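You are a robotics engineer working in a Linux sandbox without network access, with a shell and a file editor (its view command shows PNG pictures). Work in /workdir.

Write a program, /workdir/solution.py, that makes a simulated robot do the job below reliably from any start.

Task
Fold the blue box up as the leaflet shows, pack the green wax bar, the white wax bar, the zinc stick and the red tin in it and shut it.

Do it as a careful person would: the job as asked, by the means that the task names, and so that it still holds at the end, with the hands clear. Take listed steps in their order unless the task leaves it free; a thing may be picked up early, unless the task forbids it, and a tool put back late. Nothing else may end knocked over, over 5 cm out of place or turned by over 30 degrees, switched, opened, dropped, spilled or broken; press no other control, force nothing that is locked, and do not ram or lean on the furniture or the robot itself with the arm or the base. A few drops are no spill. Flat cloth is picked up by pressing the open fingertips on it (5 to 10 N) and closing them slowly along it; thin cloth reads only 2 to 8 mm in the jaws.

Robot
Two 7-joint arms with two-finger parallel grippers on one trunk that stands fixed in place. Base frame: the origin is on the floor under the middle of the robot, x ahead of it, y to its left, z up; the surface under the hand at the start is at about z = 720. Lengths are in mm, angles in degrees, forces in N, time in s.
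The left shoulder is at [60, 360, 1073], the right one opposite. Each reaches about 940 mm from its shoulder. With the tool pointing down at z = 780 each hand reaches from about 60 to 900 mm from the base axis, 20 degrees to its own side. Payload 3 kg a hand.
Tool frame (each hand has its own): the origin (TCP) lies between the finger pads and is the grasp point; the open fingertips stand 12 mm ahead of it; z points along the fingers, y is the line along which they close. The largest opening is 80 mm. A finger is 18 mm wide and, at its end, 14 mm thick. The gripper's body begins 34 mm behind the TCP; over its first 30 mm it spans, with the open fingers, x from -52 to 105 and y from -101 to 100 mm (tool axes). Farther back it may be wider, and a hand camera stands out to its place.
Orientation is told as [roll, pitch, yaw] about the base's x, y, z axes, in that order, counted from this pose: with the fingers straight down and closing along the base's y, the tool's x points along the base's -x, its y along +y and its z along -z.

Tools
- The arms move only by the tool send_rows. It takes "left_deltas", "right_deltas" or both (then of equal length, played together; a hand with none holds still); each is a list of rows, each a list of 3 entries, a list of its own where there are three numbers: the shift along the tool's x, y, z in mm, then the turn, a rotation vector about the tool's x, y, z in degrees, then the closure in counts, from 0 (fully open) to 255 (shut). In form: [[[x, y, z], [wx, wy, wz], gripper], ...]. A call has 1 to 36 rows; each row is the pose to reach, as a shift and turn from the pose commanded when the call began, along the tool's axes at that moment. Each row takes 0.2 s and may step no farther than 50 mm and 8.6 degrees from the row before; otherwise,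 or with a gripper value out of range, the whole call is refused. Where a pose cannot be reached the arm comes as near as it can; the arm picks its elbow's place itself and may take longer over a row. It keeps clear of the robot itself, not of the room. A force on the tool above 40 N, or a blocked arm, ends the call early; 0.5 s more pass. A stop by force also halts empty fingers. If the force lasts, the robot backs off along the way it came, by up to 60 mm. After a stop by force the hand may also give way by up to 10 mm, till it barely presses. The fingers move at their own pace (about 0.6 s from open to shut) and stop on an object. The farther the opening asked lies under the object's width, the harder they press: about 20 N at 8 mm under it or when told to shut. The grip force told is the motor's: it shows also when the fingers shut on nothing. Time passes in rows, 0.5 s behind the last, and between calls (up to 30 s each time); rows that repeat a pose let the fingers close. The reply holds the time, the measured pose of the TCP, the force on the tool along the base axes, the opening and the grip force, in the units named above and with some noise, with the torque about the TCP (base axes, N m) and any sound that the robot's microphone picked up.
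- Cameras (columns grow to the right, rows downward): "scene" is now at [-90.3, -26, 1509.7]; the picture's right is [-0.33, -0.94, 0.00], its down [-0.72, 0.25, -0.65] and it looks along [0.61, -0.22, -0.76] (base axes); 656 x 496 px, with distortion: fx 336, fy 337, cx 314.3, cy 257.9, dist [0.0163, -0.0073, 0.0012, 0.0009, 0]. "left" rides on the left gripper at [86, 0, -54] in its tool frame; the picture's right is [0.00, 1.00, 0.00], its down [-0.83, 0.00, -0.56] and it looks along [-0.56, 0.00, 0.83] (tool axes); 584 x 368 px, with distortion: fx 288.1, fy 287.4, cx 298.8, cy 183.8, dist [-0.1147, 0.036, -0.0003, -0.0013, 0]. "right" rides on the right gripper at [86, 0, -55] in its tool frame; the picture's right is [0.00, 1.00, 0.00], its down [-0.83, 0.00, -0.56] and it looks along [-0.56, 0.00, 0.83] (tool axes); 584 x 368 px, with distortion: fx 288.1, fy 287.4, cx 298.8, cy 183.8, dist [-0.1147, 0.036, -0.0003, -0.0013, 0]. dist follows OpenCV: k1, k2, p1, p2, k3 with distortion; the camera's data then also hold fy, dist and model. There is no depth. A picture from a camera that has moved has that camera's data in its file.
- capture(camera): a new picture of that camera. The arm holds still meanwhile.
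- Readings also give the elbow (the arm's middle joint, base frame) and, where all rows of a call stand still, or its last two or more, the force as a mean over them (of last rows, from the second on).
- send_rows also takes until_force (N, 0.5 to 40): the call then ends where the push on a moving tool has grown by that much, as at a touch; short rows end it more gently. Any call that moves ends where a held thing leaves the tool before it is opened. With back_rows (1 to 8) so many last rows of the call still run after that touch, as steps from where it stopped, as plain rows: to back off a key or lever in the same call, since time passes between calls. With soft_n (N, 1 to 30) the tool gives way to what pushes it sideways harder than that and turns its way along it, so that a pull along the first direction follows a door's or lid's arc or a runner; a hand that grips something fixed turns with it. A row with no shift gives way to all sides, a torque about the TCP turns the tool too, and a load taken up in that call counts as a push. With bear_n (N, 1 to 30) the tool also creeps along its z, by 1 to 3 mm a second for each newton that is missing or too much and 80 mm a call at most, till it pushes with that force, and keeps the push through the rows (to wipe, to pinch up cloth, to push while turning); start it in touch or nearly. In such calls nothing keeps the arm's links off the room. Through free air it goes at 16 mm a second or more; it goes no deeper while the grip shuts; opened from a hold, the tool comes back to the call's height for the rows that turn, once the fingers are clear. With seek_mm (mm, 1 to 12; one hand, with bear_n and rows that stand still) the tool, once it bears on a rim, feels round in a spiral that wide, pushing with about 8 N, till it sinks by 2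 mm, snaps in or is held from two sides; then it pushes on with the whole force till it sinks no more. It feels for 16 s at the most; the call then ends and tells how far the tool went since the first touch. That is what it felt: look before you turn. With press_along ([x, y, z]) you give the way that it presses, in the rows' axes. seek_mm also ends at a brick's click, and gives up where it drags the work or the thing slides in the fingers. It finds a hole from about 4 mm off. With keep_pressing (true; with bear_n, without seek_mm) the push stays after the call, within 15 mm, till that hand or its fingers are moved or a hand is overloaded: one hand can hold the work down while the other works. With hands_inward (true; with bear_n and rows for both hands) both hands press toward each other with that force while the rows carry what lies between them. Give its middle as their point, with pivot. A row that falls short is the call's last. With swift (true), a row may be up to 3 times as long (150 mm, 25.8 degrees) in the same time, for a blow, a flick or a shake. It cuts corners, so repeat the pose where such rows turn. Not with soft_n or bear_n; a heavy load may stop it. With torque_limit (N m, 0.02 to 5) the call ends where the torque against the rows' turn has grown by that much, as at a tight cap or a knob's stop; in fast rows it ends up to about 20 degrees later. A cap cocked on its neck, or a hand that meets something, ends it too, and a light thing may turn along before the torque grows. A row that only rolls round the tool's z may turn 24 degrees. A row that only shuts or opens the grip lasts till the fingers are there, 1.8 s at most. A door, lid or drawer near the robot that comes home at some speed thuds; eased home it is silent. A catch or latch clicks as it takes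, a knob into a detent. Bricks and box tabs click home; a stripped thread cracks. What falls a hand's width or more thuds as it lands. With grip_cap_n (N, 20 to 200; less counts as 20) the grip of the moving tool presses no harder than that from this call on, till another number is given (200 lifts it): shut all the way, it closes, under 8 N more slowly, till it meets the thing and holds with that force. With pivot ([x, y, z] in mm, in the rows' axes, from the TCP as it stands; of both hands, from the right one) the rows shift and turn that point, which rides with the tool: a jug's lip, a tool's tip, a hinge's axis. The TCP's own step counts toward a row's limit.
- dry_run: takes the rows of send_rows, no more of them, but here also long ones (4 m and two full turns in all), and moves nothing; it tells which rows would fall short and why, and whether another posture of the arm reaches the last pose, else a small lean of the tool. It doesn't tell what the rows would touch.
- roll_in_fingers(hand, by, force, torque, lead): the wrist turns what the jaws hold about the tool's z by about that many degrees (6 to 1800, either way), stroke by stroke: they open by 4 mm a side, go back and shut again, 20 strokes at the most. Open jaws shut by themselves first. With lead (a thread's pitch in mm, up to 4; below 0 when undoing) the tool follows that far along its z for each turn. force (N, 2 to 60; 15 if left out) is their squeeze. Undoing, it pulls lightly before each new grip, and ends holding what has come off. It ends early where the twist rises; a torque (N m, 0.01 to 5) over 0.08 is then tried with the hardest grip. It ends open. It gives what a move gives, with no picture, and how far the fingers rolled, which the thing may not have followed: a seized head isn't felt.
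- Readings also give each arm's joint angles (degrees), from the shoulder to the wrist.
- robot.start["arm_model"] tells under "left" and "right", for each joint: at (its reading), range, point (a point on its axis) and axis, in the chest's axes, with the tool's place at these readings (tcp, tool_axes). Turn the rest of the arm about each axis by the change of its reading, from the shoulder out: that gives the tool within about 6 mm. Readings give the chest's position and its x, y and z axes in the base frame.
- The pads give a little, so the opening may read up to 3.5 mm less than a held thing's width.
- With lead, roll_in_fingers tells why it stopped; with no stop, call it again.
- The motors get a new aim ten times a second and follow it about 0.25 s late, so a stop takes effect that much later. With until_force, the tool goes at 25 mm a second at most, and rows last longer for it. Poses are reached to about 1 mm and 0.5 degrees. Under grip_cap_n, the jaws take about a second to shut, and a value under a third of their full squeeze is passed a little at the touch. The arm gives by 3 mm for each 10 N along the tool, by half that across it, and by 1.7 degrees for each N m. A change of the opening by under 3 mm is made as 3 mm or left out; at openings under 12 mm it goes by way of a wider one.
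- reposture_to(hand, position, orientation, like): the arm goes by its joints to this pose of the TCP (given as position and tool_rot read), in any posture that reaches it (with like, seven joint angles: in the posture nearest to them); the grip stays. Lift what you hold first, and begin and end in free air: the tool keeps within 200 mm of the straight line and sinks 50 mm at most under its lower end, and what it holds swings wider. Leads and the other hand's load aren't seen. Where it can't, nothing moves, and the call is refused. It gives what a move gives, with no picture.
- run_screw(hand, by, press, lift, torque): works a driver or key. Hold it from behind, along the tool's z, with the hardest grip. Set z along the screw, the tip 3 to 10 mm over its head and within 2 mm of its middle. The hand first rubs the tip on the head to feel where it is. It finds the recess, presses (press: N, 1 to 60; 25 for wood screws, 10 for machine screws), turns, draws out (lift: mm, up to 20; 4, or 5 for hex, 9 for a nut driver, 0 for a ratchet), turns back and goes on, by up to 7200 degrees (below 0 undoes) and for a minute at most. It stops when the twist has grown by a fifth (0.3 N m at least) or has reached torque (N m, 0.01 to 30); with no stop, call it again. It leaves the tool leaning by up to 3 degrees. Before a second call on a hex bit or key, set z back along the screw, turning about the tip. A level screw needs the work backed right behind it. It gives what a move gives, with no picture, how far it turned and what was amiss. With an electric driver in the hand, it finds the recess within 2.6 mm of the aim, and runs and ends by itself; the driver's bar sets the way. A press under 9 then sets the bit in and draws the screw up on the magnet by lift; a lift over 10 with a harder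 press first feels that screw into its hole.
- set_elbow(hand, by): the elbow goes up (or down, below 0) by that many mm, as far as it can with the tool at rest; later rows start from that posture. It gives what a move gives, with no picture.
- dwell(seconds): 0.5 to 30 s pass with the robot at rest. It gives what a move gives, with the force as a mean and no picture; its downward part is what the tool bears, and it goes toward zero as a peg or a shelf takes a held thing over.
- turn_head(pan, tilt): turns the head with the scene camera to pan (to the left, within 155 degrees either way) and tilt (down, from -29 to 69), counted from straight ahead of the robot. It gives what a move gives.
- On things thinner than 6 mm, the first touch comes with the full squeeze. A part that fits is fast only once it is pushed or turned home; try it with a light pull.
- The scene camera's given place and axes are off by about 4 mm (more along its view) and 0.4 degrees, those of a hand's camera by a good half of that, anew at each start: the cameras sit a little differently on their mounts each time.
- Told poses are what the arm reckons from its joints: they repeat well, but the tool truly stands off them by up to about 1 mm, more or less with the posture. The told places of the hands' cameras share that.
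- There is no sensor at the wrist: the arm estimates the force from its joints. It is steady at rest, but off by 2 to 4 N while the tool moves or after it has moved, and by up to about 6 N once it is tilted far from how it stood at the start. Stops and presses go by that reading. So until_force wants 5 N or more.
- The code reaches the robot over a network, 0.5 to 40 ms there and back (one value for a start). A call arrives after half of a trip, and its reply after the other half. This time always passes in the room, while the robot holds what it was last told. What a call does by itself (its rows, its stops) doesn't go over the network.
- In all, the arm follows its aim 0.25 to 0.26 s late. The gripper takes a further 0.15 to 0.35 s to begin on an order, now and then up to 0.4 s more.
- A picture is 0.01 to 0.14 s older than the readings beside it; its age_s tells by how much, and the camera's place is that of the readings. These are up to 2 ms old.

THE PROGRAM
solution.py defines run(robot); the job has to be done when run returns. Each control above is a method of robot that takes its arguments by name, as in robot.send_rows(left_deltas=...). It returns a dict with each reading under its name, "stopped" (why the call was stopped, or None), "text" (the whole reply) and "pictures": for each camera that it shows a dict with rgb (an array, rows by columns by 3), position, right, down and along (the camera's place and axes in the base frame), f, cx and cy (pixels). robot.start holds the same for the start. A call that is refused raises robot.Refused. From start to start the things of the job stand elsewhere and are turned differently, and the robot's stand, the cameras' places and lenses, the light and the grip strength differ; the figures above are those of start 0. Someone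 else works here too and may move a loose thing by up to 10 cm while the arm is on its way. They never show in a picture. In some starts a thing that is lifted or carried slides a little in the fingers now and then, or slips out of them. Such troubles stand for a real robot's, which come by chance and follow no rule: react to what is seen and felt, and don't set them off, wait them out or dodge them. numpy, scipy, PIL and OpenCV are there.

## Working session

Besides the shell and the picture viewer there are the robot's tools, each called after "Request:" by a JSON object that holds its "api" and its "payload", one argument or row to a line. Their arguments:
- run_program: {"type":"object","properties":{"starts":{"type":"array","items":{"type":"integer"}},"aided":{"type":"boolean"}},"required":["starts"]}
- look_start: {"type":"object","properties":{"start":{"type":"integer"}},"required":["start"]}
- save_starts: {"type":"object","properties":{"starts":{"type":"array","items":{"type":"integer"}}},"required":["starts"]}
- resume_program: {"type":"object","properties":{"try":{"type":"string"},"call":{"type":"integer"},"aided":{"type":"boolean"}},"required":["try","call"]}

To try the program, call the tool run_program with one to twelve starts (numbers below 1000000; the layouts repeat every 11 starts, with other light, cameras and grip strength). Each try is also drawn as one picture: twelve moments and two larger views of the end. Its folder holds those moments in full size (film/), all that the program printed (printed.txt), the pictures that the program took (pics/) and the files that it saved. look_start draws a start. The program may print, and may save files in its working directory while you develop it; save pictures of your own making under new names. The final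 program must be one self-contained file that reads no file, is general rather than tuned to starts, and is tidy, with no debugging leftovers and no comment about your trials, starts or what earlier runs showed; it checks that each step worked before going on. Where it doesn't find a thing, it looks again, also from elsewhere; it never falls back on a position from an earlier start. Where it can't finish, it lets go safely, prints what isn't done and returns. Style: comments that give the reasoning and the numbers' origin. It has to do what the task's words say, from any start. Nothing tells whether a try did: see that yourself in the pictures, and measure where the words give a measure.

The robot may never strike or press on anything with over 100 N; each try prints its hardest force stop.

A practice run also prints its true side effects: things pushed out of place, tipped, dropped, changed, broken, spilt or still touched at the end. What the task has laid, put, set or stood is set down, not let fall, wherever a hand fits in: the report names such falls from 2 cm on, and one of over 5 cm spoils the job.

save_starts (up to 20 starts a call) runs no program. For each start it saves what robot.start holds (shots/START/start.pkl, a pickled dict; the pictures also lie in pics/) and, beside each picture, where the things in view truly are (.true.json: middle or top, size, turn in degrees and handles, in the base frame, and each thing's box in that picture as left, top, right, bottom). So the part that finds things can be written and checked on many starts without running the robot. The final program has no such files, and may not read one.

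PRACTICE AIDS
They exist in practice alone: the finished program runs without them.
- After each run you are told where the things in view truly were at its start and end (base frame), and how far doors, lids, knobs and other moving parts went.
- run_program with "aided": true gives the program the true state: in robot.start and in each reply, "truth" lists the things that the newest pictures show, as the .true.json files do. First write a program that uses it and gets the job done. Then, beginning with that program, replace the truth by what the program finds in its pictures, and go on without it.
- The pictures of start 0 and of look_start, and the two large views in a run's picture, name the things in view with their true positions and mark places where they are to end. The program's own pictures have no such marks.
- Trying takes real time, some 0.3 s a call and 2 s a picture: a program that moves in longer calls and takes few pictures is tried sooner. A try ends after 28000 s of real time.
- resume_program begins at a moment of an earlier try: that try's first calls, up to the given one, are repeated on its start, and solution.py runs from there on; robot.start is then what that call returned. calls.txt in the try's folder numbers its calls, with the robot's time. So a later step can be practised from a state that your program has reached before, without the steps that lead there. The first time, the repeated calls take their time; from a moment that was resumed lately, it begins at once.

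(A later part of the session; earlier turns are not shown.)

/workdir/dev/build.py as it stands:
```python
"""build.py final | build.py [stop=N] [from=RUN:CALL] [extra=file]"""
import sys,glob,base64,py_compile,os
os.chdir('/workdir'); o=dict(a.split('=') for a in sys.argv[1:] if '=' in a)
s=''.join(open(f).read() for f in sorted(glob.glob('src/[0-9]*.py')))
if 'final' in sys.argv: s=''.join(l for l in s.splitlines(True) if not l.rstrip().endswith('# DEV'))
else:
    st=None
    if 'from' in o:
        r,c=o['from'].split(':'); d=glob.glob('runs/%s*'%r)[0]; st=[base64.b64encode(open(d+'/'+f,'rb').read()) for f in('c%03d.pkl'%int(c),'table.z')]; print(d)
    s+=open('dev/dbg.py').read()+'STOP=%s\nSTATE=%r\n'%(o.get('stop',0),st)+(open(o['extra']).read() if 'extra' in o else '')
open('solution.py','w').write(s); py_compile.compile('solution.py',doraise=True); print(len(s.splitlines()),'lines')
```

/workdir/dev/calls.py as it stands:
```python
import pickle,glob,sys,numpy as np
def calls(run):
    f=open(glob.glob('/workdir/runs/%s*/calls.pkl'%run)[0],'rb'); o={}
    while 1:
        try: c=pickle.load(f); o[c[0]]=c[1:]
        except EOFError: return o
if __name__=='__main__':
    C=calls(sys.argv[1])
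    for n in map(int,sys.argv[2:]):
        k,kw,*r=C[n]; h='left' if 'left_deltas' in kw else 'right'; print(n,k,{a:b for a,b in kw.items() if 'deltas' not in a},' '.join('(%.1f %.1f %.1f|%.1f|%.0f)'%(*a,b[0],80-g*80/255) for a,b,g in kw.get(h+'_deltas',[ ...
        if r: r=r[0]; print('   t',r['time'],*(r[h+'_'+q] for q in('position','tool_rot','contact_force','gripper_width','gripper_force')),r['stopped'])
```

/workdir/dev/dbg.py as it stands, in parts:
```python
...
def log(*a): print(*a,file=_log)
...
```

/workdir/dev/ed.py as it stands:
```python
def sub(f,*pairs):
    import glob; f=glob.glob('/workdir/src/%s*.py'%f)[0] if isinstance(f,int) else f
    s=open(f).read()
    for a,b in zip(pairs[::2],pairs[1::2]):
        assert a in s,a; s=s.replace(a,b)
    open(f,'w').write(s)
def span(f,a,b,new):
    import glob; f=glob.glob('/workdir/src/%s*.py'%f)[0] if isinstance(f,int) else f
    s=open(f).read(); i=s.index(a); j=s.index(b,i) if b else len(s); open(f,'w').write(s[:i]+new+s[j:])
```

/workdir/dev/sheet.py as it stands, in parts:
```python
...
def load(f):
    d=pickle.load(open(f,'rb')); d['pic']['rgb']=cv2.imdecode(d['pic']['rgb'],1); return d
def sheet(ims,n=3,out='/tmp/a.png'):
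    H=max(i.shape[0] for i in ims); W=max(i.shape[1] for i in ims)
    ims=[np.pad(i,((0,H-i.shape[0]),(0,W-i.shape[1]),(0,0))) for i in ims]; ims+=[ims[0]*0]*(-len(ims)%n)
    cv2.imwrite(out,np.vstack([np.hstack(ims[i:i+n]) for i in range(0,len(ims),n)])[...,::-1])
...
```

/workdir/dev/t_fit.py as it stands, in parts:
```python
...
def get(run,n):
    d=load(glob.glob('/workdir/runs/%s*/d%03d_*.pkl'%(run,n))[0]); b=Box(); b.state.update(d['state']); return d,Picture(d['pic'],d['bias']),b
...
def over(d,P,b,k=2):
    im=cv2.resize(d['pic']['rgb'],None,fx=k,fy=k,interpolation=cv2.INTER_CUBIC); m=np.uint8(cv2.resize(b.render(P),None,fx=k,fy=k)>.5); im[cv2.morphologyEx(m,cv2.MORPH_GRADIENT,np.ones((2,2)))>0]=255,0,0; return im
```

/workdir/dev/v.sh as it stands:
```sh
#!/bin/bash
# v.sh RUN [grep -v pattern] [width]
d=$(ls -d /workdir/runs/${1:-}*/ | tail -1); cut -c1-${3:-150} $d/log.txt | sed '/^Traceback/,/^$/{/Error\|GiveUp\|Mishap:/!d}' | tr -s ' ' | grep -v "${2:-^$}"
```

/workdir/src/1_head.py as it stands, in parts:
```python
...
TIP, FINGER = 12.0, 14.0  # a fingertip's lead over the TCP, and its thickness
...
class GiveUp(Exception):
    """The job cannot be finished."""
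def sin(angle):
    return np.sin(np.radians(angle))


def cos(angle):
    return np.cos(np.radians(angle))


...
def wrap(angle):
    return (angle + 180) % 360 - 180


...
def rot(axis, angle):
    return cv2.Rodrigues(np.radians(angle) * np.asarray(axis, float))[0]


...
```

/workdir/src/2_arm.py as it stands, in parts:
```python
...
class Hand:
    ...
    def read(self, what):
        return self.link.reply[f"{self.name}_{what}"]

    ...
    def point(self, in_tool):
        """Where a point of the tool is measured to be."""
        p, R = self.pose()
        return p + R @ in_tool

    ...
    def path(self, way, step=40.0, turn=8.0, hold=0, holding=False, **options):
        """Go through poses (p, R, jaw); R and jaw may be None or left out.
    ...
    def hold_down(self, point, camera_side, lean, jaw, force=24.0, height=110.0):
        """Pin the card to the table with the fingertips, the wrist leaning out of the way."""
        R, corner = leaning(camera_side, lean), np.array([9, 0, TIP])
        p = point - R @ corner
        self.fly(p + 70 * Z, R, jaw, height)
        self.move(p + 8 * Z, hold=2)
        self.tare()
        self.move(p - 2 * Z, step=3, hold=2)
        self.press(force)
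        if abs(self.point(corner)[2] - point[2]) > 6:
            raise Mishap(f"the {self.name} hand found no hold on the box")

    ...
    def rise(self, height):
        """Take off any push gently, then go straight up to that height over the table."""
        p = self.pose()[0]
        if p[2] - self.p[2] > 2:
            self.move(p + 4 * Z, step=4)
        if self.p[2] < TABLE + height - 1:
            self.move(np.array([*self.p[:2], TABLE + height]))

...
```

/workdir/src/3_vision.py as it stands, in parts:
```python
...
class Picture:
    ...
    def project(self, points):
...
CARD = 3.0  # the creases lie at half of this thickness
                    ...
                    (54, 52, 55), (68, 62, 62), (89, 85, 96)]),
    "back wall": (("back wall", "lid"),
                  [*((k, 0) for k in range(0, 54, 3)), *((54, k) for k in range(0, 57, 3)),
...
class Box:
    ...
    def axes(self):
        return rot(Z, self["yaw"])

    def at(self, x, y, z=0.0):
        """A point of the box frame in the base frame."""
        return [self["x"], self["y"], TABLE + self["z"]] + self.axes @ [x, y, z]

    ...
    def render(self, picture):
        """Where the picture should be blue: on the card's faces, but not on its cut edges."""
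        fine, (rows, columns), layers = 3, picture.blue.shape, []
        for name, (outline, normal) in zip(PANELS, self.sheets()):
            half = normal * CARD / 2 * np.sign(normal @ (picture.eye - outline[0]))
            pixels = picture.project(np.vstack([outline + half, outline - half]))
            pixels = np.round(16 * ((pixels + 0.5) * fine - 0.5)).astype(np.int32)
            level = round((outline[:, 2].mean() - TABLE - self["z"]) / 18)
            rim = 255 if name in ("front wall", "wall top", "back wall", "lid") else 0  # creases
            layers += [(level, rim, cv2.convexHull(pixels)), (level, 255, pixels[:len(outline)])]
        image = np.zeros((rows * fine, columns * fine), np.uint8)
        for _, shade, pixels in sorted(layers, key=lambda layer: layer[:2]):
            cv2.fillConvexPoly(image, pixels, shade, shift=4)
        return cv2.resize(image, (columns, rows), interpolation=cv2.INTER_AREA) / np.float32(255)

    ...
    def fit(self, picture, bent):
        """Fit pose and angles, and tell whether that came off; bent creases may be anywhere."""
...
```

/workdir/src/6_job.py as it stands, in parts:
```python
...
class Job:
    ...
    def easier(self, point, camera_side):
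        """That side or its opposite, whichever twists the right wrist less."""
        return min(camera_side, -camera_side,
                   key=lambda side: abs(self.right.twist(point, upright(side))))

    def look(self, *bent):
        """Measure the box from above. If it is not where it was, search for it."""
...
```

```bash
cd /workdir && python3 dev/calls.py 077 844 845 846 875 | cut -c1-330; python3 - <<'EOF'
import sys; sys.path.insert(0,'/workdir/dev')
from calls import calls
import numpy as np
C=calls('077')
for n in (841,843,844,845,846,874,875):
    r=C[n][2]; T={t['name'].replace('blue box ',''):t for t in r.get('truth') or []}
    print(n, 'L',r['left_position'],r['left_contact_force'],'Rtorque',r['right_torque'], {k:round(v['now']) for k,v in T.items() if 'now' in v and k in('back wall','lid','lid flap','left lid wing','right lid wing','left back ear','right back ear')}, T.get('blue box',{}).get('centre'),T.get('blue box',{}).get('tilt'))
print(C[845][2]['text'][:600])
for n in (92,93,94,95,105,106,117,118):
    r=C[n][2]; print(n,C[n][0],r['right_position'],r['right_tool_rot'],r['right_contact_force'],r['right_torque'])
for n in (191,192,193):
    r=C[n][2]; print(n,[r[h+'_'+k] for h in('left','right') for k in ('position','joint angles','elbow')])
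EOF
```

```text
844 send_rows {} (-0.0 8.2 -3.7|0.0|80) (-0.0 16.4 -7.3|0.0|80) (-0.0 25.7 -10.9|0.0|80) (-0.0 35.0 -14.5|0.0|80) (-0.0 44.6 -16.9|0.0|80) (-0.0 54.2 -19.3|0.0|80) (0.0 64.0 -20.6|0.0|80) (0.0 73.8 -21.9|0.0|80) (-0.0 83.2 -21.8|0.0|80) (-0.0 92.5 -21.7|0.0|80) (-0.0 92.5 -21.7|0.0|80)
   t 1586.5 [627.7, -360.9, 840.5] [29.9, 0.0, 18.2] [2.4, 0.3, 2.2] 80.0 0.1 None
845 send_rows {} (0.0 8.9 1.3|0.0|80) (-0.0 17.8 2.6|0.0|80) (-0.0 26.5 5.0|0.0|80) (-0.0 35.2 7.3|0.0|80) (0.0 43.8 10.8|0.0|80) (-0.0 52.4 14.2|0.0|80) (-0.0 60.5 18.7|0.0|80) (-0.0 68.6 23.2|0.0|80) (-0.0 75.2 28.1|0.0|80) (-0.0 81.9 33.0|0.0|80) (-0.0 81.9 33.0|0.0|80)
   t 1589.2 [609.1, -294.1, 868.4] [25.7, -0.2, 17.3] [5.3, -2.7, 7.1] 80.0 0.1 stopped in row 11 (right hand): the force on the tool passed its limit at 45 N (the readings are from after the stop); the commanded pose is now the measured one
846 send_rows {} (-0.0 0.9 -1.8|0.0|80)
   t 1589.9 [608.5, -293.8, 870.5] [26.3, -0.3, 17.4] [4.8, -2.1, 4.8] 80.0 0.2 None
875 send_rows {} (0.0 8.2 3.0|0.0|80) (0.0 16.3 6.1|0.0|80) (-0.0 24.0 10.0|0.0|80) (-0.0 31.7 14.0|0.0|80) (0.0 38.8 18.7|0.0|80) (0.0 46.0 23.5|0.0|80) (0.0 54.1 33.4|0.0|80) (0.0 59.8 44.8|0.0|80) (0.0 59.8 44.8|0.0|80)
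   t 1638.3 [606.3, -305.8, 867.0] [26.3, 0.2, 15.6] [2.9, 1.9, 1.3] 80.0 0.0 stopped in row 8 (right hand): the force on the tool passed its limit at 58 N (the readings are from after the stop); the commanded pose is now the measured one
841 L [500.5, -111.1, 760.8] [0.0, 0.6, 0.0] Rtorque [0.06, 0.15, -0.08] {'right back ear': 90, 'back wall': 37, 'left back ear': 92} [548.0, -186.0, 721.0] 0
843 L [500.5, -111.4, 761.3] [0.5, 0.1, 1.3] Rtorque [-0.42, 0.17, 0.16] {'lid flap': 59, 'lid': -3, 'left lid wing': 95} [548.0, -186.0, 721.0] 0
844 L [500.6, -111.3, 761.0] [0.0, -1.3, 0.6] Rtorque [-0.02, -0.08, 0.05] {'lid flap': 59, 'lid': -2, 'left lid wing': 95, 'right lid wing': 90} [548.0, -186.0, 721.0] 0
845 L [501.9, -106.4, 761.9] [-1.0, 4.0, -0.2] Rtorque [-0.1, 0.11, 0.17] {'lid flap': 85, 'lid': 64, 'left lid wing': 95} [544.0, -180.0, 728.0] 5
846 L [501.6, -106.1, 762.3] [-1.1, 4.2, 0.1] Rtorque [0.03, 0.18, 0.2] {'lid flap': 81, 'lid': 63, 'left lid wing': 95} [544.0, -180.0, 726.0] 4
874 L [504.0, -120.3, 761.0] [0.7, 1.1, -0.3] Rtorque [-0.31, 0.17, 0.19] {'lid flap': 62, 'lid': 46, 'left lid wing': 95, 'right lid wing': 90} [544.0, -198.0, 721.0] 0
875 L [505.5, -120.4, 761.9] [1.2, -0.2, 2.2] Rtorque [-0.14, 0.06, 0.14] {'lid flap': 62, 'lid': 41, 'left lid wing': 95, 'right lid wing': 90} [544.0, -198.0, 721.0] 0
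time: 1589.2
left_position: [501.9, -106.4, 761.9]
left_tool_rot: [0.2, -35.7, -71.1]
left_contact_force: [-1.0, 4.0, -0.2]
left_torque: [-0.12, -0.09, 0.37]
left_gripper_width: 79.6
left_gripper_force: 0.1
left_joint angles: [20.7, 49.5, 16.3, 116.1, -43.0, -15.9, 2.0]
left_elbow: [325.1, 235.1, 1217.8]
right_position: [609.1, -294.1, 868.4]
right_tool_rot: [25.7, -0.2, 17.3]
right_contact_force: [5.3, -2.7, 7.1]
right_torque: [-0.1, 0.11, 0.17]
right_gripper_width: 80.0
right_gripper_force: 0.1
right_joint angles: [-43.3, 30.8, 45.5, 121.8, 4.4, 43.8, -21.4]
right_elbow: [253.9, -462.1, 1314
92 send_rows [634.6, -349.4, 734.6] [0.1, 0.0, 89.3] [-0.4, 0.7, 4.9] [-0.03, 0.01, -0.13]
93 send_rows [634.6, -349.4, 734.5] [0.0, 0.0, 89.3] [-0.5, 0.2, 11.0] [-0.05, 0.1, -0.11]
94 send_rows [493.9, -228.0, 735.0] [-0.1, -0.3, 16.3] [3.1, -1.8, 11.6] [0.27, -0.3, 0.35]
95 send_rows [491.0, -223.7, 734.8] [0.0, -0.3, 14.3] [3.6, -2.9, 10.8] [0.09, -0.11, 0.18]
105 send_rows [522.7, -266.6, 734.8] [0.0, 0.0, 51.0] [-2.1, 0.6, 11.9] [-0.02, -0.05, 0.01]
106 send_rows [490.4, -223.9, 734.9] [-0.1, -0.2, 14.1] [3.4, -2.4, 10.2] [-0.05, 0.14, 0.09]
117 send_rows [500.9, -239.3, 734.7] [0.0, -0.3, 38.5] [2.3, 0.0, 11.7] [0.18, 0.05, 0.05]
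118 send_rows [489.0, -223.9, 734.8] [0.0, -0.4, 14.4] [1.6, -1.6, 11.8] [-0.09, 0.07, 0.06]
191 [[523.5, -111.8, 736.4], [25.8, 49.7, 18.0, 105.0, -22.0, 17.7, -15.3], [312.0, 210.2, 1217.9], [647.3, -200.3, 759.9], [9.4, 39.6, 5.6, 112.0, -7.8, 28.5, -87.9], [319.9, -309.0, 1264.1]]
192 [[523.4, -111.8, 736.4], [25.8, 49.7, 18.1, 105.0, -22.0, 17.6, -15.3], [312.1, 210.0, 1217.0], [640.1, -204.0, 754.7], [9.3, 39.4, 5.4, 113.6, -8.0, 27.0, -87.7], [319.0, -310.0, 1265.1]]
193 [[523.4, -111.8, 736.4], [25.8, 49.7, 18.1, 104.9, -22.0, 17.7, -15.3], [312.1, 210.0, 1217.0], [637.9, -204.7, 752.2], [9.1, 39.5, 5.4, 114.0, -8.0, 26.5, -87.7], [320.0, -310.0, 1264.0]]
```

```bash
cd /workdir && grep -n "def " dev/prim.py dev/two.py; sed -n '/^def scoop/,/^def [a-r,t-z]/p' dev/prim.py | head -40; sed -n '/def tow/,/def settle/p' dev/old6.py
```

```text
dev/prim.py:2:def boxframe(b):
dev/prim.py:4:def meas(b,h):
dev/prim.py:6:def stroke_pose(L,D,d,a,cap=22):
dev/prim.py:18:    def __init__(s,b,names,hinge,out,D,cam,h='right'):
dev/prim.py:21:    def pose(s,w,t,up=0,lag=0,az=0):
dev/prim.py:28:    def F(s): return np.array(s.b.last[s.h+'_contact_force'])-s.F0
dev/prim.py:29:    def tips(s):
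dev/prim.py:31:    def rep(s,tag):
dev/prim.py:36:    def go(s,way,tag=None,**kw):
dev/prim.py:40:    def null(s,N,k=1,side=0): s.off-=k*(N*Z+side*s.out-s.F())*np.array([.3,.3,.42])
dev/prim.py:41:    def rebase(s,D=None):
dev/prim.py:46:    def bear(s,N,w,t):
dev/prim.py:51:    def seat(s,L,N,high=80):
dev/prim.py:59:    def reseat(s,L,d,a,D,N,w,t):
dev/prim.py:68:    def bite(s,L,d,a,under=10):
dev/prim.py:73:    def stroke(s,L,d,a0,a1,da,lead,tag,N=25):
dev/prim.py:86:    def leave(s,w,t,wo):
dev/prim.py:90:def crease(b,name,hinge,out,L,D,cam,final,N=26,h='right',names=None,first=27,then=None):
dev/prim.py:116:def ear(b,sx,sy,cam,final=160,N=16):
dev/prim.py:123:    def grip(w0,w1,az):
dev/prim.py:131:def drag(b,target,yaw,N=12):
dev/two.py:1:def other(h): return 'left' if h=='right' else 'right'
dev/two.py:2:def hold(b,h,p,cam,N=24,w=0,lean=0):
dev/two.py:6:def press(b,h,N,F0,n=3):
dev/two.py:12:def unhold(b,h,away):
dev/two.py:14:def ear2(b,h,sx,sy,final=153,r=35,tilt=10,dwell=7):
dev/two.py:16:    def at(e,gap=0):
dev/two.py:30:def best(b,h,p,y):
dev/two.py:32:def carry(b,name,to,toy=None,h='right',floor=720,tips=12,room=12):
dev/two.py:39:def tow(b,sx,stations,h='right',lean=12):
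dev/two.py:50:def vice(b,h,name,hinge,out,L,D,final,cam=None,**kw):
dev/two.py:55:def nudge(b,h,sx,sy=-1):
dev/two.py:61:def scoop(b,h,hinge,out,L,a0,a1,cam,name=None,dwell=9,N=0):
dev/two.py:64:    def at(a,back=0):
    def tow(self):
        """Pinch a standing side wall and slide the box to where both arms reach it."""
        hand, box = self.right, self.box
        route = self.table.choose_route(self.box_pose(), self.station)
        self.clear_way(route)
        side = "right" if box["right side"] > 55 else "left"
        ey = box.axes[:, 1]
        spare = ramp(norm(box.at(SIDES[side] * HALF_X, 0)[:2] - SHOULDER["right"]), 330, 400)
        lean = rot(ey, SIDES[side] * np.clip(86 - box[f"{side} side"], 0, 10 * spare))
        # With things in the box, the fingertips have to stay above them.
        p = box.at(SIDES[side] * HALF_X, 0, CARD / 2) + (42 if self.packed else 34) * lean @ Z
        turns = [rot(Z, yaw - box["yaw"]) for yaw in route[:, 2]]
        points = [[x, y, TABLE] + turn @ (p - box.at(0, 0)) for (x, y, _), turn in zip(route, turns)]
        R = min((lean @ upright(k * ey) for k in (1, -1)), key=lambda R: max(
            abs(hand.twist(point, turn @ R)) for point, turn in zip(points, turns)))
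        hand.fly(p - 25 * R[:, 2], R, 26 + 0.7 * max(0, 86 - box[f"{side} side"]), height=170)
        hand.move(p - 25 * R[:, 2])
        hand.move(p, step=10)
        hand.move(None, None, 0, hold=5, grip_cap_n=20)
        try:
            hand.path([(point, turn @ R) for point, turn in zip(points, turns)],
                      step=15, turn=5, hold=2)
        finally:
            reached = norm(np.array(points) - hand.pose()[0]).argmin()
            box.state.update(zip(("x", "y", "yaw"), route[reached]))
        hand.move(None, None, 26, hold=4)
        hand.move(hand.p - 60 * hand.R[:, 2])

    def settle(self):
        def tow_and_look():
            try:
                self.tow()
            except Mishap:
                self.let_go()
            self.look()

        def strayed(thing):
            known = thing.place, thing.yaw
            if thing.spot(self.picture, near, 0.27) and norm(thing.place - known[0]) > 25:
                return True
            thing.place, thing.yaw = known
            return False

        x, y, _ = np.moveaxis((GRID - self.box.at(0, 0)) @ self.box.axes, -1, 0)
        near = (abs(x) < 200) & (abs(y - 60) < 280) & (self.table.room > 25) & (self.table.edge > 0)
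        if [thing for thing in self.things if thing not in self.packed and strayed(thing)]:
            self.clear_way(self.table.choose_route(self.box_pose(), self.station))
        self.until("the box to where both arms reach it", stationed, tow_and_look)

    # ------------------------------------------------------------ the leaflet's steps

    def fold(self, name, along, camera_side, final, enough):
        """Bend one panel with the right hand until it rests at no less than enough."""
        box = self.box

        def done():
            self.look(name)
            if name in self.touched and box[name] < 52:
                # A low edge swings along the line of sight; a second view settles its angle.
                first, known = self.picture, dict(box.state)
                aside = min((box.at(0, 50) + k * 170 * box.axes @ PANELS[name].out for k in (1, -1)),
                            key=lambda p: abs(norm(p[:2] - SHOULDER["right"]) - 540))
                second = self.photograph(aside, self.easier(aside, box.axes[:, 0]))
                box.refine(second, ["x", "y"], (2, 1, 1), ~box.scan([second], name))
                second.eye[:2] += known["x"] - box["x"], known["y"] - box["y"]
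                box.state, self.picture = known, first
                box.scan([first, second], name)
                report(self, second)  # DEV
            return box[name] >= enough

        def act():
            if not name.endswith("side"):
                self.settle()
            self.touched.add(name)
            side = box.axes @ camera_side
            if abs(self.right.twist(box.at(*PANELS[name].hinge), upright(side))) > 135:
                side = -side
            Crease(self.right, box, name, along, side).bend(box[name], final)

        self.until(f"the {name} folded", done, act, tries=6)

    def raise_sides(self):
        box = self.box
        self.clear_way(self.table.choose_route(self.box_pose(), self.station))

        def space(side):
            beside = box.at(SIDES[side] * 190, 0)
            # The wall that ends up nearer to the robot is the handier one to tow by.
            return min(lookup(self.table.room, [beside])[0], 40) + SIDES[side]

        for side in sorted(SIDES, key=space, reverse=True):
            self.fold(f"{side} side", 0 * Y, Y, 122, 58)
            self.settle()

        def done():
            self.left_aside()
            self.look("left side", "right side", *EARS)
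            return min(box["left side"], box["right side"]) >= 85

        def act():
            self.right.fly(box.at(0, 200), upright(box.axes[:, 1]), height=130)
            self.left.hold_down(box.at(0, -95, CARD), -box.axes[:, 1], 12, 40)
            for side in SIDES:
                if box[f"{side} side"] < 85:
                    overbend_side(self.right, box, side)
            self.right.move(self.right.p + 60 * box.axes[:, 1])

        self.until("the sides upright", done, act)

    def fold_ears(self, end):
        box, names = self.box, [f"{side} {end} ear" for side in SIDES]

        def done():
            self.left_aside()
            self.look(*names)
            return min(box[name] for name in names) >= 78

        def act():
            self.settle()
            self.left_aside()
            if end == "front":
                self.right.hold_down(box.at(0, 135, CARD), box.axes[:, 1], 15, 80, 22)
            else:
                self.hold_front_wall()
            for side, name in zip(SIDES, names):
                if box[name] < 78:
                    fold_ear(self.left if end == "front" else self.right, box, side, end)

        self.until(f"the {end} ears folded in", done, act)

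    def hold_front_wall(self):
        """The left hand pins the tray by its doubled front wall, leaning far out."""
        box = self.box
        self.right.fly(box.at(0, 170), upright(box.axes[:, 0]), height=200)
        self.left.hold_down(box.at(0, -66, 42.5), -box.axes[:, 1], 38, 80)
        note(self.left, "wall top")  # DEV

    def lock_front_wall(self):
        box = self.box

        def done():
            self.left_aside()
            self.look("front wall")
            return box["front wall"] > 80 and box["inner wall"] > 80

        def act():
            self.settle()
            self.left_aside()
            if box["inner wall"] < 15:
                # The wall top is too narrow to stay flat, so the bend centres on its middle.
                self.right.fly(box.at(0, 200), upright(box.axes[:, 1]), height=130)
                Crease(self.left, box, "inner wall", 0 * X, box.axes[:, 0], 5).start_only(42)
            else:
                roll_front_wall(self.left, self.right, box)

        self.until("the front wall rolled over and locked", done, act, tries=8)

    def fold_lid(self):
        """Wings and flap are creased against the table, before the back wall lifts them off it."""
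        box = self.box
        for side in SIDES:
            self.fold(f"{side} lid wing", 67 * Y, Y, 158, 88)
        self.fold("lid flap", 0 * X, X, 104, 52)

        def done():
            self.left_aside()
            self.look("back wall")
            return box["back wall"] > 27

        def act():
            self.settle()
            self.left_aside()
            self.hold_front_wall()
            raise_back_wall(self.right, box)

        self.until("the back wall raised", done, act)

    def pack(self):
        """The bars lie along the sides, the stick along the back, the tin between the bars."""
        box = self.box
        green, white, stick, tin = self.things
        self.left_away()

        def put(thing, x, y, camera_side, by_ends=False):
            def done():
                self.look()
                self.look_for(thing, thing.trail)
                askew = wrap(2 * (thing.yaw - box["yaw"] - 90 * (not by_ends))) / 2
                return norm(thing.place - box.at(x, y)) < 6 and (thing.round or abs(askew) < 7)

            def act():
                self.carry(thing, box.at(x, y, CARD), box.axes @ camera_side, by_ends)

            self.until(f"the {thing.name} packed", done, act, tries=5)
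            self.packed.append(thing)

        def parted():
            self.look()
            for bar in (green, white):
                self.look_for(bar)
            return (white.place - green.place) @ box.axes[:, 0] > 103

        def part_bars():
            hand, gap = self.right, (green.place + white.place) / 2 + 27 * Z
            hand.fly(gap, upright(box.axes[:, 1]), 0, height=170)
            hand.move(gap + 25 * Z)
            if hand.lower_to(gap) > 4:
                raise Mishap("the fingers did not get between the wax bars")
            hand.path([(None, None, jaw) for jaw in (8, 14, 20, 26, 33)], hold=2)
            hand.set_jaw(20)
            hand.rise(170)

        # The fingers need room beside the bars, so these are pushed apart afterwards.
        put(green, -42, -11, Y)
        put(white, 42, -11, Y)
        self.until("the wax bars pushed apart", parted, part_bars)
        lane = ((green.place + white.place) / 2 - box.at(0, 0)) @ box.axes[:, 0]
        put(stick, 0, 46, Y, by_ends=True)
        put(tin, lane, -11, X)

    def shut(self):
        box = self.box

        def done():
            self.left_aside()
            self.look("back wall")
            return box["back wall"] + box["lid"] > 173

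        def act():
            self.settle()
            self.left_aside()
            shut_lid(self.right, self.left, box)

        self.until("the lid shut", done, act)

    def steps(self):
        return [("find the box and the things", self.survey),
                ("raise the sides", self.raise_sides),
                ("fold the front ears in", lambda: self.fold_ears("front")),
                ("roll the front wall over", self.lock_front_wall),
                ("fold the back ears in", lambda: self.fold_ears("back")),
                ("fold the wings, the flap and the back wall", self.fold_lid),
                ("pack the four things", self.pack),
                ("shut the lid", self.shut)]


def run(robot):
    robot = spy(robot)  # DEV
    job = Job(robot)
    steps = job.steps()
    steps = resume(job, steps)  # DEV
    try:
        while steps:
            checkpoint(job, steps)  # DEV
            steps[0][1]()
            steps.pop(0)
        print("The box is folded, packed and shut.")
    except (GiveUp, Mishap, robot.Refused) as trouble:
        print(f"Stopped: {trouble}. Not done: " + "; ".join(name for name, _ in steps) + ".")
        log(traceback.format_exc())  # DEV
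    try:
        job.let_go()
    except (Mishap, robot.Refused) as trouble:
        print(f"The hands could not be moved clear: {trouble}")
```

```bash
cd /workdir
python3 - <<'EOF'
exec(open('dev/ed.py').read())
sub(2, "np.array([9, 0, TIP])", "np.array([9 * np.sign(lean), 0, TIP])")
EOF
cat > dev/x_tow.py <<'EOF'
def _exp(self):
    hand, box = self.right, self.box
    for spot,lean,jaw,turn,force in (((0,-61),-25,70,-20,13),((0,45),-12,80,-20,13),((0,45),-25,80,-20,13),((0,-61),-25,70,20,13),((0,-62.5),-25,80,-20,13),((0,-61),-15,80,20,13),((0,-59),-25,80,-20,13)):
        y0=box['yaw']; c=box.at(0,0); ey=box.axes[:,1]
        side=self.easier(c,ey)
        hand.hold_down(box.at(*spot,CARD), side, lean, jaw, force, height=130)
        log(spot,lean,jaw,'corner',(hand.point(np.array([-9,0,TIP]))-c)@box.axes, hand.force())
        g,R=hand.p-c,hand.R
        hand.path([(c+rot(Z,a)@g,rot(Z,a)@R) for a in np.linspace(0,turn,8)],step=12,turn=4,hold=1)
        log('   ',hand.force(),hand.read('torque'))
        hand.rise(130); box.state['yaw']+=turn*0.7
        self.look(); log('   turned',wrap(box['yaw']-y0),'of',turn)
    raise GiveUp('exp')
Job.raise_sides=_exp
EOF
python3 dev/build.py from=077:89 extra=dev/x_tow.py
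```

```text
runs/077_start7
1619 lines
```

Request:
{"api": "resume_program", "payload": {
  "try": "077_start7",
  "call": 89,
  "aided": true
}}

```text
start 7: the program ran to its end; ended at 270 s after 70 calls; force stops 0; side effects: none; picture: runs/078_start7/film.png
truly, at the start (base frame, mm): blue box middle [628.0, -283.0, 721.0], turned -91.0 degrees; green wax bar middle [508.0, -56.0, 732.0], turned -62.0 degrees; blue box inside top [629.0, -283.0, 723.0], turned -91.0 degrees; white wax bar middle [599.0, 6.0, 732.0], turned 4.0 degrees; zinc stick middle [561.0, -484.0, 733.0], turned 80.0 degrees; red tin middle [762.0, -463.0, 731.0], turned 30.0 degrees; blue box left side middle [630.0, -172.0, 721.0], turned to 0.0 degrees (shut 90.0, open 0.0); blue box left front ear middle [540.0, -171.0, 721.0], turned to 0.0 degrees (shut 90.0, open 0.0); blue box left back ear middle [718.0, -174.0, 721.0], turned to 0.0 degrees (shut 90.0, open 0.0); blue box right front ear middle [536.0, -393.0, 721.0], turned to 0.0 degrees (shut 90.0, open 0.0); blue box inner wall middle [494.0, -281.0, 721.0], turned to 0.0 degrees (shut 90.0, open 0.0); blue box left lid wing middle [804.0, -185.0, 721.0], turned to 0.0 degrees (shut 90.0, open 0.0); blue box wall top middle [516.0, -281.0, 721.0], turned to -0.0 degrees (shut 90.0, open 0.0); blue box front wall middle [539.0, -282.0, 721.0], turned to -0.0 degrees (shut 90.0, open 0.0); blue box right side middle [626.0, -394.0, 721.0], turned to 0.0 degrees (shut 90.0, open 0.0); blue box back wall middle [716.0, -285.0, 721.0], turned to -0.0 degrees (shut 90.0, open 0.0)
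truly, at the end (base frame, mm): blue box middle [630.0, -288.0, 722.0], turned -106.0 degrees; green wax bar middle [555.0, 111.0, 732.0], turned -54.0 degrees; blue box inside top [632.0, -288.0, 723.0], turned -106.0 degrees; white wax bar middle [636.0, 30.0, 732.0], turned 4.0 degrees; zinc stick middle [420.0, 102.0, 733.0], turned 177.0 degrees; red tin middle [439.0, -15.0, 731.0], turned 80.0 degrees; blue box back wall middle [715.0, -312.0, 722.0], turned to -0.0 degrees (shut 90.0, open 0.0); blue box left back ear middle [745.0, -205.0, 722.0], turned to 0.0 degrees (shut 90.0, open 0.0); blue box left side middle [660.0, -181.0, 722.0], turned to 0.0 degrees (shut 90.0, open 0.0); blue box lid middle [796.0, -335.0, 722.0], turned to 0.0 degrees (shut 90.0, open 0.0); blue box front wall middle [545.0, -263.0, 722.0], turned to 0.0 degrees (shut 90.0, open 0.0); blue box left lid wing middle [826.0, -238.0, 722.0], turned to 0.0 degrees (shut 90.0, open 0.0); blue box right back ear middle [684.0, -418.0, 722.0], turned to 0.0 degrees (shut 90.0, open 0.0); blue box right side middle [600.0, -395.0, 722.0], turned to 0.0 degrees (shut 90.0, open 0.0); blue box left front ear middle [574.0, -156.0, 722.0], turned to 0.0 degrees (shut 90.0, open 0.0); blue box wall top middle [523.0, -257.0, 722.0], turned to -0.0 degrees (shut 90.0, open 0.0)
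truly, parts that move: blue box left side turns from 90 (shut) to 0 (open) degrees: 0 at the start, 0 to 0 on the way, 0 at the end; blue box left front ear turns from 90 (shut) to 0 (open) degrees: 0 at the start, 0 to 0 on the way, 0 at the end; blue box left back ear turns from 90 (shut) to 0 (open) degrees: 0 at the start, 0 to 0 on the way, 0 at the end; blue box right front ear turns from 90 (shut) to 0 (open) degrees: 0 at the start, 0 to 0 on the way, 0 at the end; blue box inner wall turns from 90 (shut) to 0 (open) degrees: 0 at the start, 0 to 0 on the way, -0 at the end; blue box left lid wing turns from 90 (shut) to 0 (open) degrees: 0 at the start, 0 to 0 on the way, 0 at the end; blue box wall top turns from 90 (shut) to 0 (open) degrees: -0 at the start, -0 to -0 on the way, -0 at the end; blue box front wall turns from 90 (shut) to 0 (open) degrees: -0 at the start, -0 to -0 on the way, 0 at the end
Stopped: exp. Not done: raise the sides; fold the front ears in; roll the front wall over; fold the back ears in; fold the wings, the flap and the back wall; pack the four things; shut the lid.
```

```bash
cd /workdir && dev/v.sh 078 xxx 150
```

```text
##### raise the sides call 89 t161
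(0, -61) -25 70 corner [ 0.1 -60.8 0.5] [-3.1 -0.9 12. ]
 [ 1.8 -3.4 12.7] [-0.44, 0.21, -0.07]
look 100 a0.92 | [631 -285 -108]
 turned -16.901066705373864 of -20
(0, 45) -12 80 corner [ 0.3 45.8 2.5] [-2.7 -0.3 11.8]
 [3.1 0.5 8.1] [-0.08, 0.05, -0.02]
look 109 a0.91 | [625 -288 -110]
 turned -2.431555698303498 of -20
(0, 45) -25 80 corner [ 0. 45.2 2.5] [ 0.5 0.4 11.6]
 [ 2.1 1.5 10.2] [-0.1, 0.11, 0.11]
look 119 a0.90 | [619 -292 -112]
 turned -2.214971409224887 of -20
(0, -61) -25 70 corner [ -0.2 -60.7 0.3] [-3.4 0.3 13.4]
 [ 0.4 2.6 13.5] [0.56, 0.04, -0.29]
look 130 a0.91 | [622 -291 -95]
 turned 17.28542728186659 of 20
(0, -62.5) -25 80 corner [ -0.5 -61.7 0.8] [-3.2 0.1 12.9]
 [-1.1 -3.7 14.1] [-0.36, 0.24, 0.19]
look 139 a0.91 | [625 -292 -113]
 turned -17.337232424448302 of -20
(0, -61) -15 80 corner [ -0.3 -60.8 1.3] [ 0.1 -0.4 10.8]
 [ 2. 2.5 11.1] [0.38, 0.19, -0.42]
look 149 a0.90 | [627 -291 -95]
 turned 17.57196294512906 of 20
(0, -59) -25 80 corner [ -0.3 -59.1 2.5] [-1.5 0.4 12.9]
 [-0.9 -2. 8.8] [-0.01, 0.07, 0.07]
look 159 a0.92 | [630 -288 -106]
 turned -10.893963851200027 of -20
 raise GiveUp('exp')
<run_path>.GiveUp: exp
```

```bash
cd /workdir && cat dev/t_fit.py; python3 - <<'EOF'
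import pickle,glob,numpy as np
for run in ('077','074_start7','074_start2','072_start7'):
  for d in glob.glob('/workdir/runs/%s*'%run):
    fs=sorted(glob.glob(d+'/d*_hand.pkl')); print(d,len(fs)); last=None; out=[]
    for a,b in zip(fs,fs[1:]):
        A=pickle.load(open(a,'rb')); B=pickle.load(open(b,'rb')); t=A['truth'].get('blue box')
        if not t or A['state']==B['state']: continue
        s=B['state']; y=np.radians(s['yaw']); e=np.array([s['x']-t['centre'][0],s['y']-t['centre'][1]])
        eb=[e@[np.cos(y),np.sin(y)],e@[-np.sin(y),np.cos(y)]]
        if abs(e).max()<5: out.append('%s:%.1f,%.1f'%(a[-12:-9],*eb))
    print(' '.join(out))
EOF
```

```text
import sys,time,re; sys.path.insert(0,'/workdir/dev'); from sheet import *
for f in ('1_head','3_vision'): exec(open('/workdir/src/%s.py'%f).read())
src=open('/workdir/dev/dbg.py').read(); exec(src[src.index('class _D'):src.index('class Spy')])
def get(run,n):
    d=load(glob.glob('/workdir/runs/%s*/d%03d_*.pkl'%(run,n))[0]); b=Box(); b.state.update(d['state']); return d,Picture(d['pic'],d['bias']),b
def show(d,P,b): print('a%.2f [%.1f %.1f %.1f]'%(b.agreement(P),b['x'],b['y'],wrap(b['yaw']))+_ang(b.state.get),'| true',_tr(d['truth']))
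def over(d,P,b,k=2):
    im=cv2.resize(d['pic']['rgb'],None,fx=k,fy=k,interpolation=cv2.INTER_CUBIC); m=np.uint8(cv2.resize(b.render(P),None,fx=k,fy=k)>.5); im[cv2.morphologyEx(m,cv2.MORPH_GRADIENT,np.ones((2,2)))>0]=255,0,0; return im
/workdir/runs/077_start7 83
006:1.2,-2.6 008:1.3,-0.4 099:0.8,0.7 110:0.6,0.8 140:0.3,1.3 159:1.0,0.6 178:0.1,1.2 217:0.5,1.0 219:0.2,0.9 256:0.3,0.9 258:0.3,1.4 278:0.9,1.2 316:0.3,0.8 347:1.7,1.1 380:1.2,0.8 410:0.8,0.9 441:0.8,1.7 456:0.1,1.4 467:0.7,2.3 469:0.3,2.2 483:0.3,2.2 525:0.1,2.1 559:0.0,1.9 561:0.1,2.0 580:0.7,1.6 598:-0.2,2.3 637:0.3,2.5 664:0.7,1.6 666:0.7,1.6 684:0.4,1.5 711:0.8,1.5 713:0.9,2.2 735:0.6,1.3 738:0.5,0.9 754:0.3,0.6 758:0.3,1.1 774:0.5,1.0 778:0.3,0.9 792:0.6,0.5 798:0.3,0.8 813:0.4,0.6 817:0.5,0.4 833:0.6,0.3 838:0.3,0.5 856:-1.4,2.1 868:-3.9,1.0
/workdir/runs/074_start7 101
006:1.4,-2.6 008:1.4,-0.5 075:1.5,-0.7 113:1.5,-0.6 116:1.5,-0.6 147:1.2,1.3 149:1.0,1.5 166:1.1,1.2 168:1.1,1.2 204:0.8,1.1 206:0.8,1.1 220:1.0,0.5 222:1.0,0.5 236:1.1,1.1 238:1.1,1.1 251:1.2,1.1 253:1.2,1.1 271:0.6,1.4 315:0.5,1.3 318:0.5,1.4 356:1.1,1.1 358:1.2,1.4 395:1.5,1.6 397:1.3,1.7 417:0.7,1.6 455:0.0,1.6 457:0.3,1.6 472:0.7,1.4 486:0.6,1.9 519:0.8,1.4 521:0.1,1.5 561:-0.6,2.0 563:-0.6,2.0 586:-0.3,1.6 588:-0.3,1.6 610:-0.6,1.6 612:0.2,0.3 623:0.4,1.5 625:0.4,1.5 647:1.1,2.1 649:1.1,2.1 669:0.7,2.0 671:0.7,2.0 683:0.9,2.1 685:0.9,2.1 716:0.8,1.9 718:1.0,0.7 752:1.1,1.8 766:0.9,2.4 784:0.9,2.0 786:0.9,2.0 804:1.0,0.8 806:0.8,0.6 828:0.5,0.3 831:0.7,0.2 847:0.4,0.1 851:0.7,0.1 867:0.7,0.3 871:0.6,0.1 885:0.6,0.1 891:0.5,0.1 906:0.4,0.2 910:0.6,0.0 926:0.5,-0.6 931:0.7,-0.2 948:0.7,-0.0 962:0.6,-0.2 976:0.7,0.7
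/workdir/runs/074_start2 40
006:0.0,0.5 008:0.2,0.4 075:0.4,0.3 126:0.3,0.8 128:0.3,0.6 158:-0.6,0.6 160:-0.6,0.6 171:-0.0,0.5 173:-0.0,0.5 190:-0.1,0.6 192:-0.1,0.6 223:-0.3,0.7 226:-0.1,0.6 263:-0.5,1.0 265:-0.5,1.2 302:-0.8,0.6 304:-0.6,1.3 324:-0.4,0.8 363:0.3,0.6 402:-0.9,0.5 438:-0.1,1.0 465:0.1,0.6 480:-0.1,0.4 491:-0.2,0.4 527:-0.2,-0.2
/workdir/runs/072_start7 70
206:1.1,0.8 251:0.1,1.1 253:0.0,1.5 282:0.3,1.5 329:0.8,1.9 331:0.7,1.4 374:0.3,1.1 383:-0.2,1.1 398:0.4,1.8 400:0.4,1.8 416:-0.2,1.4 418:-0.2,1.4 442:0.3,1.5 444:0.3,1.5 466:-0.2,1.8 468:0.3,2.4 500:-0.2,1.3 502:-0.2,1.3 523:0.5,1.7 525:0.6,1.0 541:0.7,1.7 543:0.7,1.7 561:-0.3,1.5 565:0.1,1.8 597:-0.0,0.5 600:0.2,0.2 616:-0.2,1.4 628:0.0,0.5 640:-0.3,0.4 652:0.3,0.4 656:0.1,0.4 672:-0.0,0.2 684:0.1,0.0 696:0.1,0.3 700:-0.0,-0.2 714:0.2,0.1 728:-0.1,0.3 742:-0.1,-0.0 756:-0.0,0.3
```

```bash
cd /workdir && cat dev/sheet.py | head -20; python3 - <<'EOF'
exec(open('dev/t_fit.py').read())
d,P,b=get('077',469)
b.fit(P,[]); im=over(d,P,b,4); raw=cv2.resize(d['pic']['rgb'],None,fx=4,fy=4,interpolation=cv2.INTER_CUBIC)
u,v=np.int32(P.project(b.at(0,-69,42))*4)
sheet([raw[max(v-400,0):v+400,u-150:u+150],im[max(v-400,0):v+400,u-150:u+150]],2)
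src3=open('src/3_vision.py').read()
for rims in ('("front wall", "wall top", "back wall", "lid")','("back wall", "lid")'):
    exec(src3.replace('("front wall", "wall top", "back wall", "lid")',rims))
    o=[]
    for n in (258,278,316,441,456,469,483,525,561,637,713,738,838):
        d,P,b=get('077',n); t=d['truth']['blue box']; b.state.update(x=t['centre'][0],y=t['centre'][1],yaw=t['yaw'])
        b.fit(P,['front wall'] if n<470 else ['left lid wing','right lid wing'] if n==637 else []); e=(b.at(0,0)-[*t['centre'][:2],720])@b.axes
        o.append('%d:%.1f,%.1f F%.0f'%(n,*e[:2],b['front wall']))
    print(*o)
EOF
```

```text
import pickle,cv2,numpy as np,glob,sys
def load(f):
    d=pickle.load(open(f,'rb')); d['pic']['rgb']=cv2.imdecode(d['pic']['rgb'],1); return d
def sheet(ims,n=3,out='/tmp/a.png'):
    H=max(i.shape[0] for i in ims); W=max(i.shape[1] for i in ims)
    ims=[np.pad(i,((0,H-i.shape[0]),(0,W-i.shape[1]),(0,0))) for i in ims]; ims+=[ims[0]*0]*(-len(ims)%n)
    cv2.imwrite(out,np.vstack([np.hstack(ims[i:i+n]) for i in range(0,len(ims),n)])[...,::-1])
if __name__=='__main__': sheet([load(f)['pic']['rgb'] for f in sys.argv[1:]])
258:0.3,1.4 F1 278:0.9,1.2 F-1 316:0.4,0.8 F54 441:0.8,1.7 F87 456:0.1,1.4 F86 469:0.3,2.1 F86 483:0.3,2.2 F86 525:0.1,2.1 F87 561:0.2,2.0 F86 637:0.3,2.5 F86 713:1.0,1.9 F87 738:0.5,0.9 F89 838:0.3,0.5 F89
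258:0.3,1.3 F1 278:0.9,1.2 F-1 316:0.4,0.9 F54 441:0.8,1.7 F86 456:0.1,1.3 F86 469:0.3,2.1 F85 483:0.3,2.2 F86 525:0.1,2.1 F86 561:0.2,2.0 F85 637:0.3,2.5 F85 713:1.0,1.8 F86 738:0.5,0.9 F88 838:0.3,0.4 F88
```

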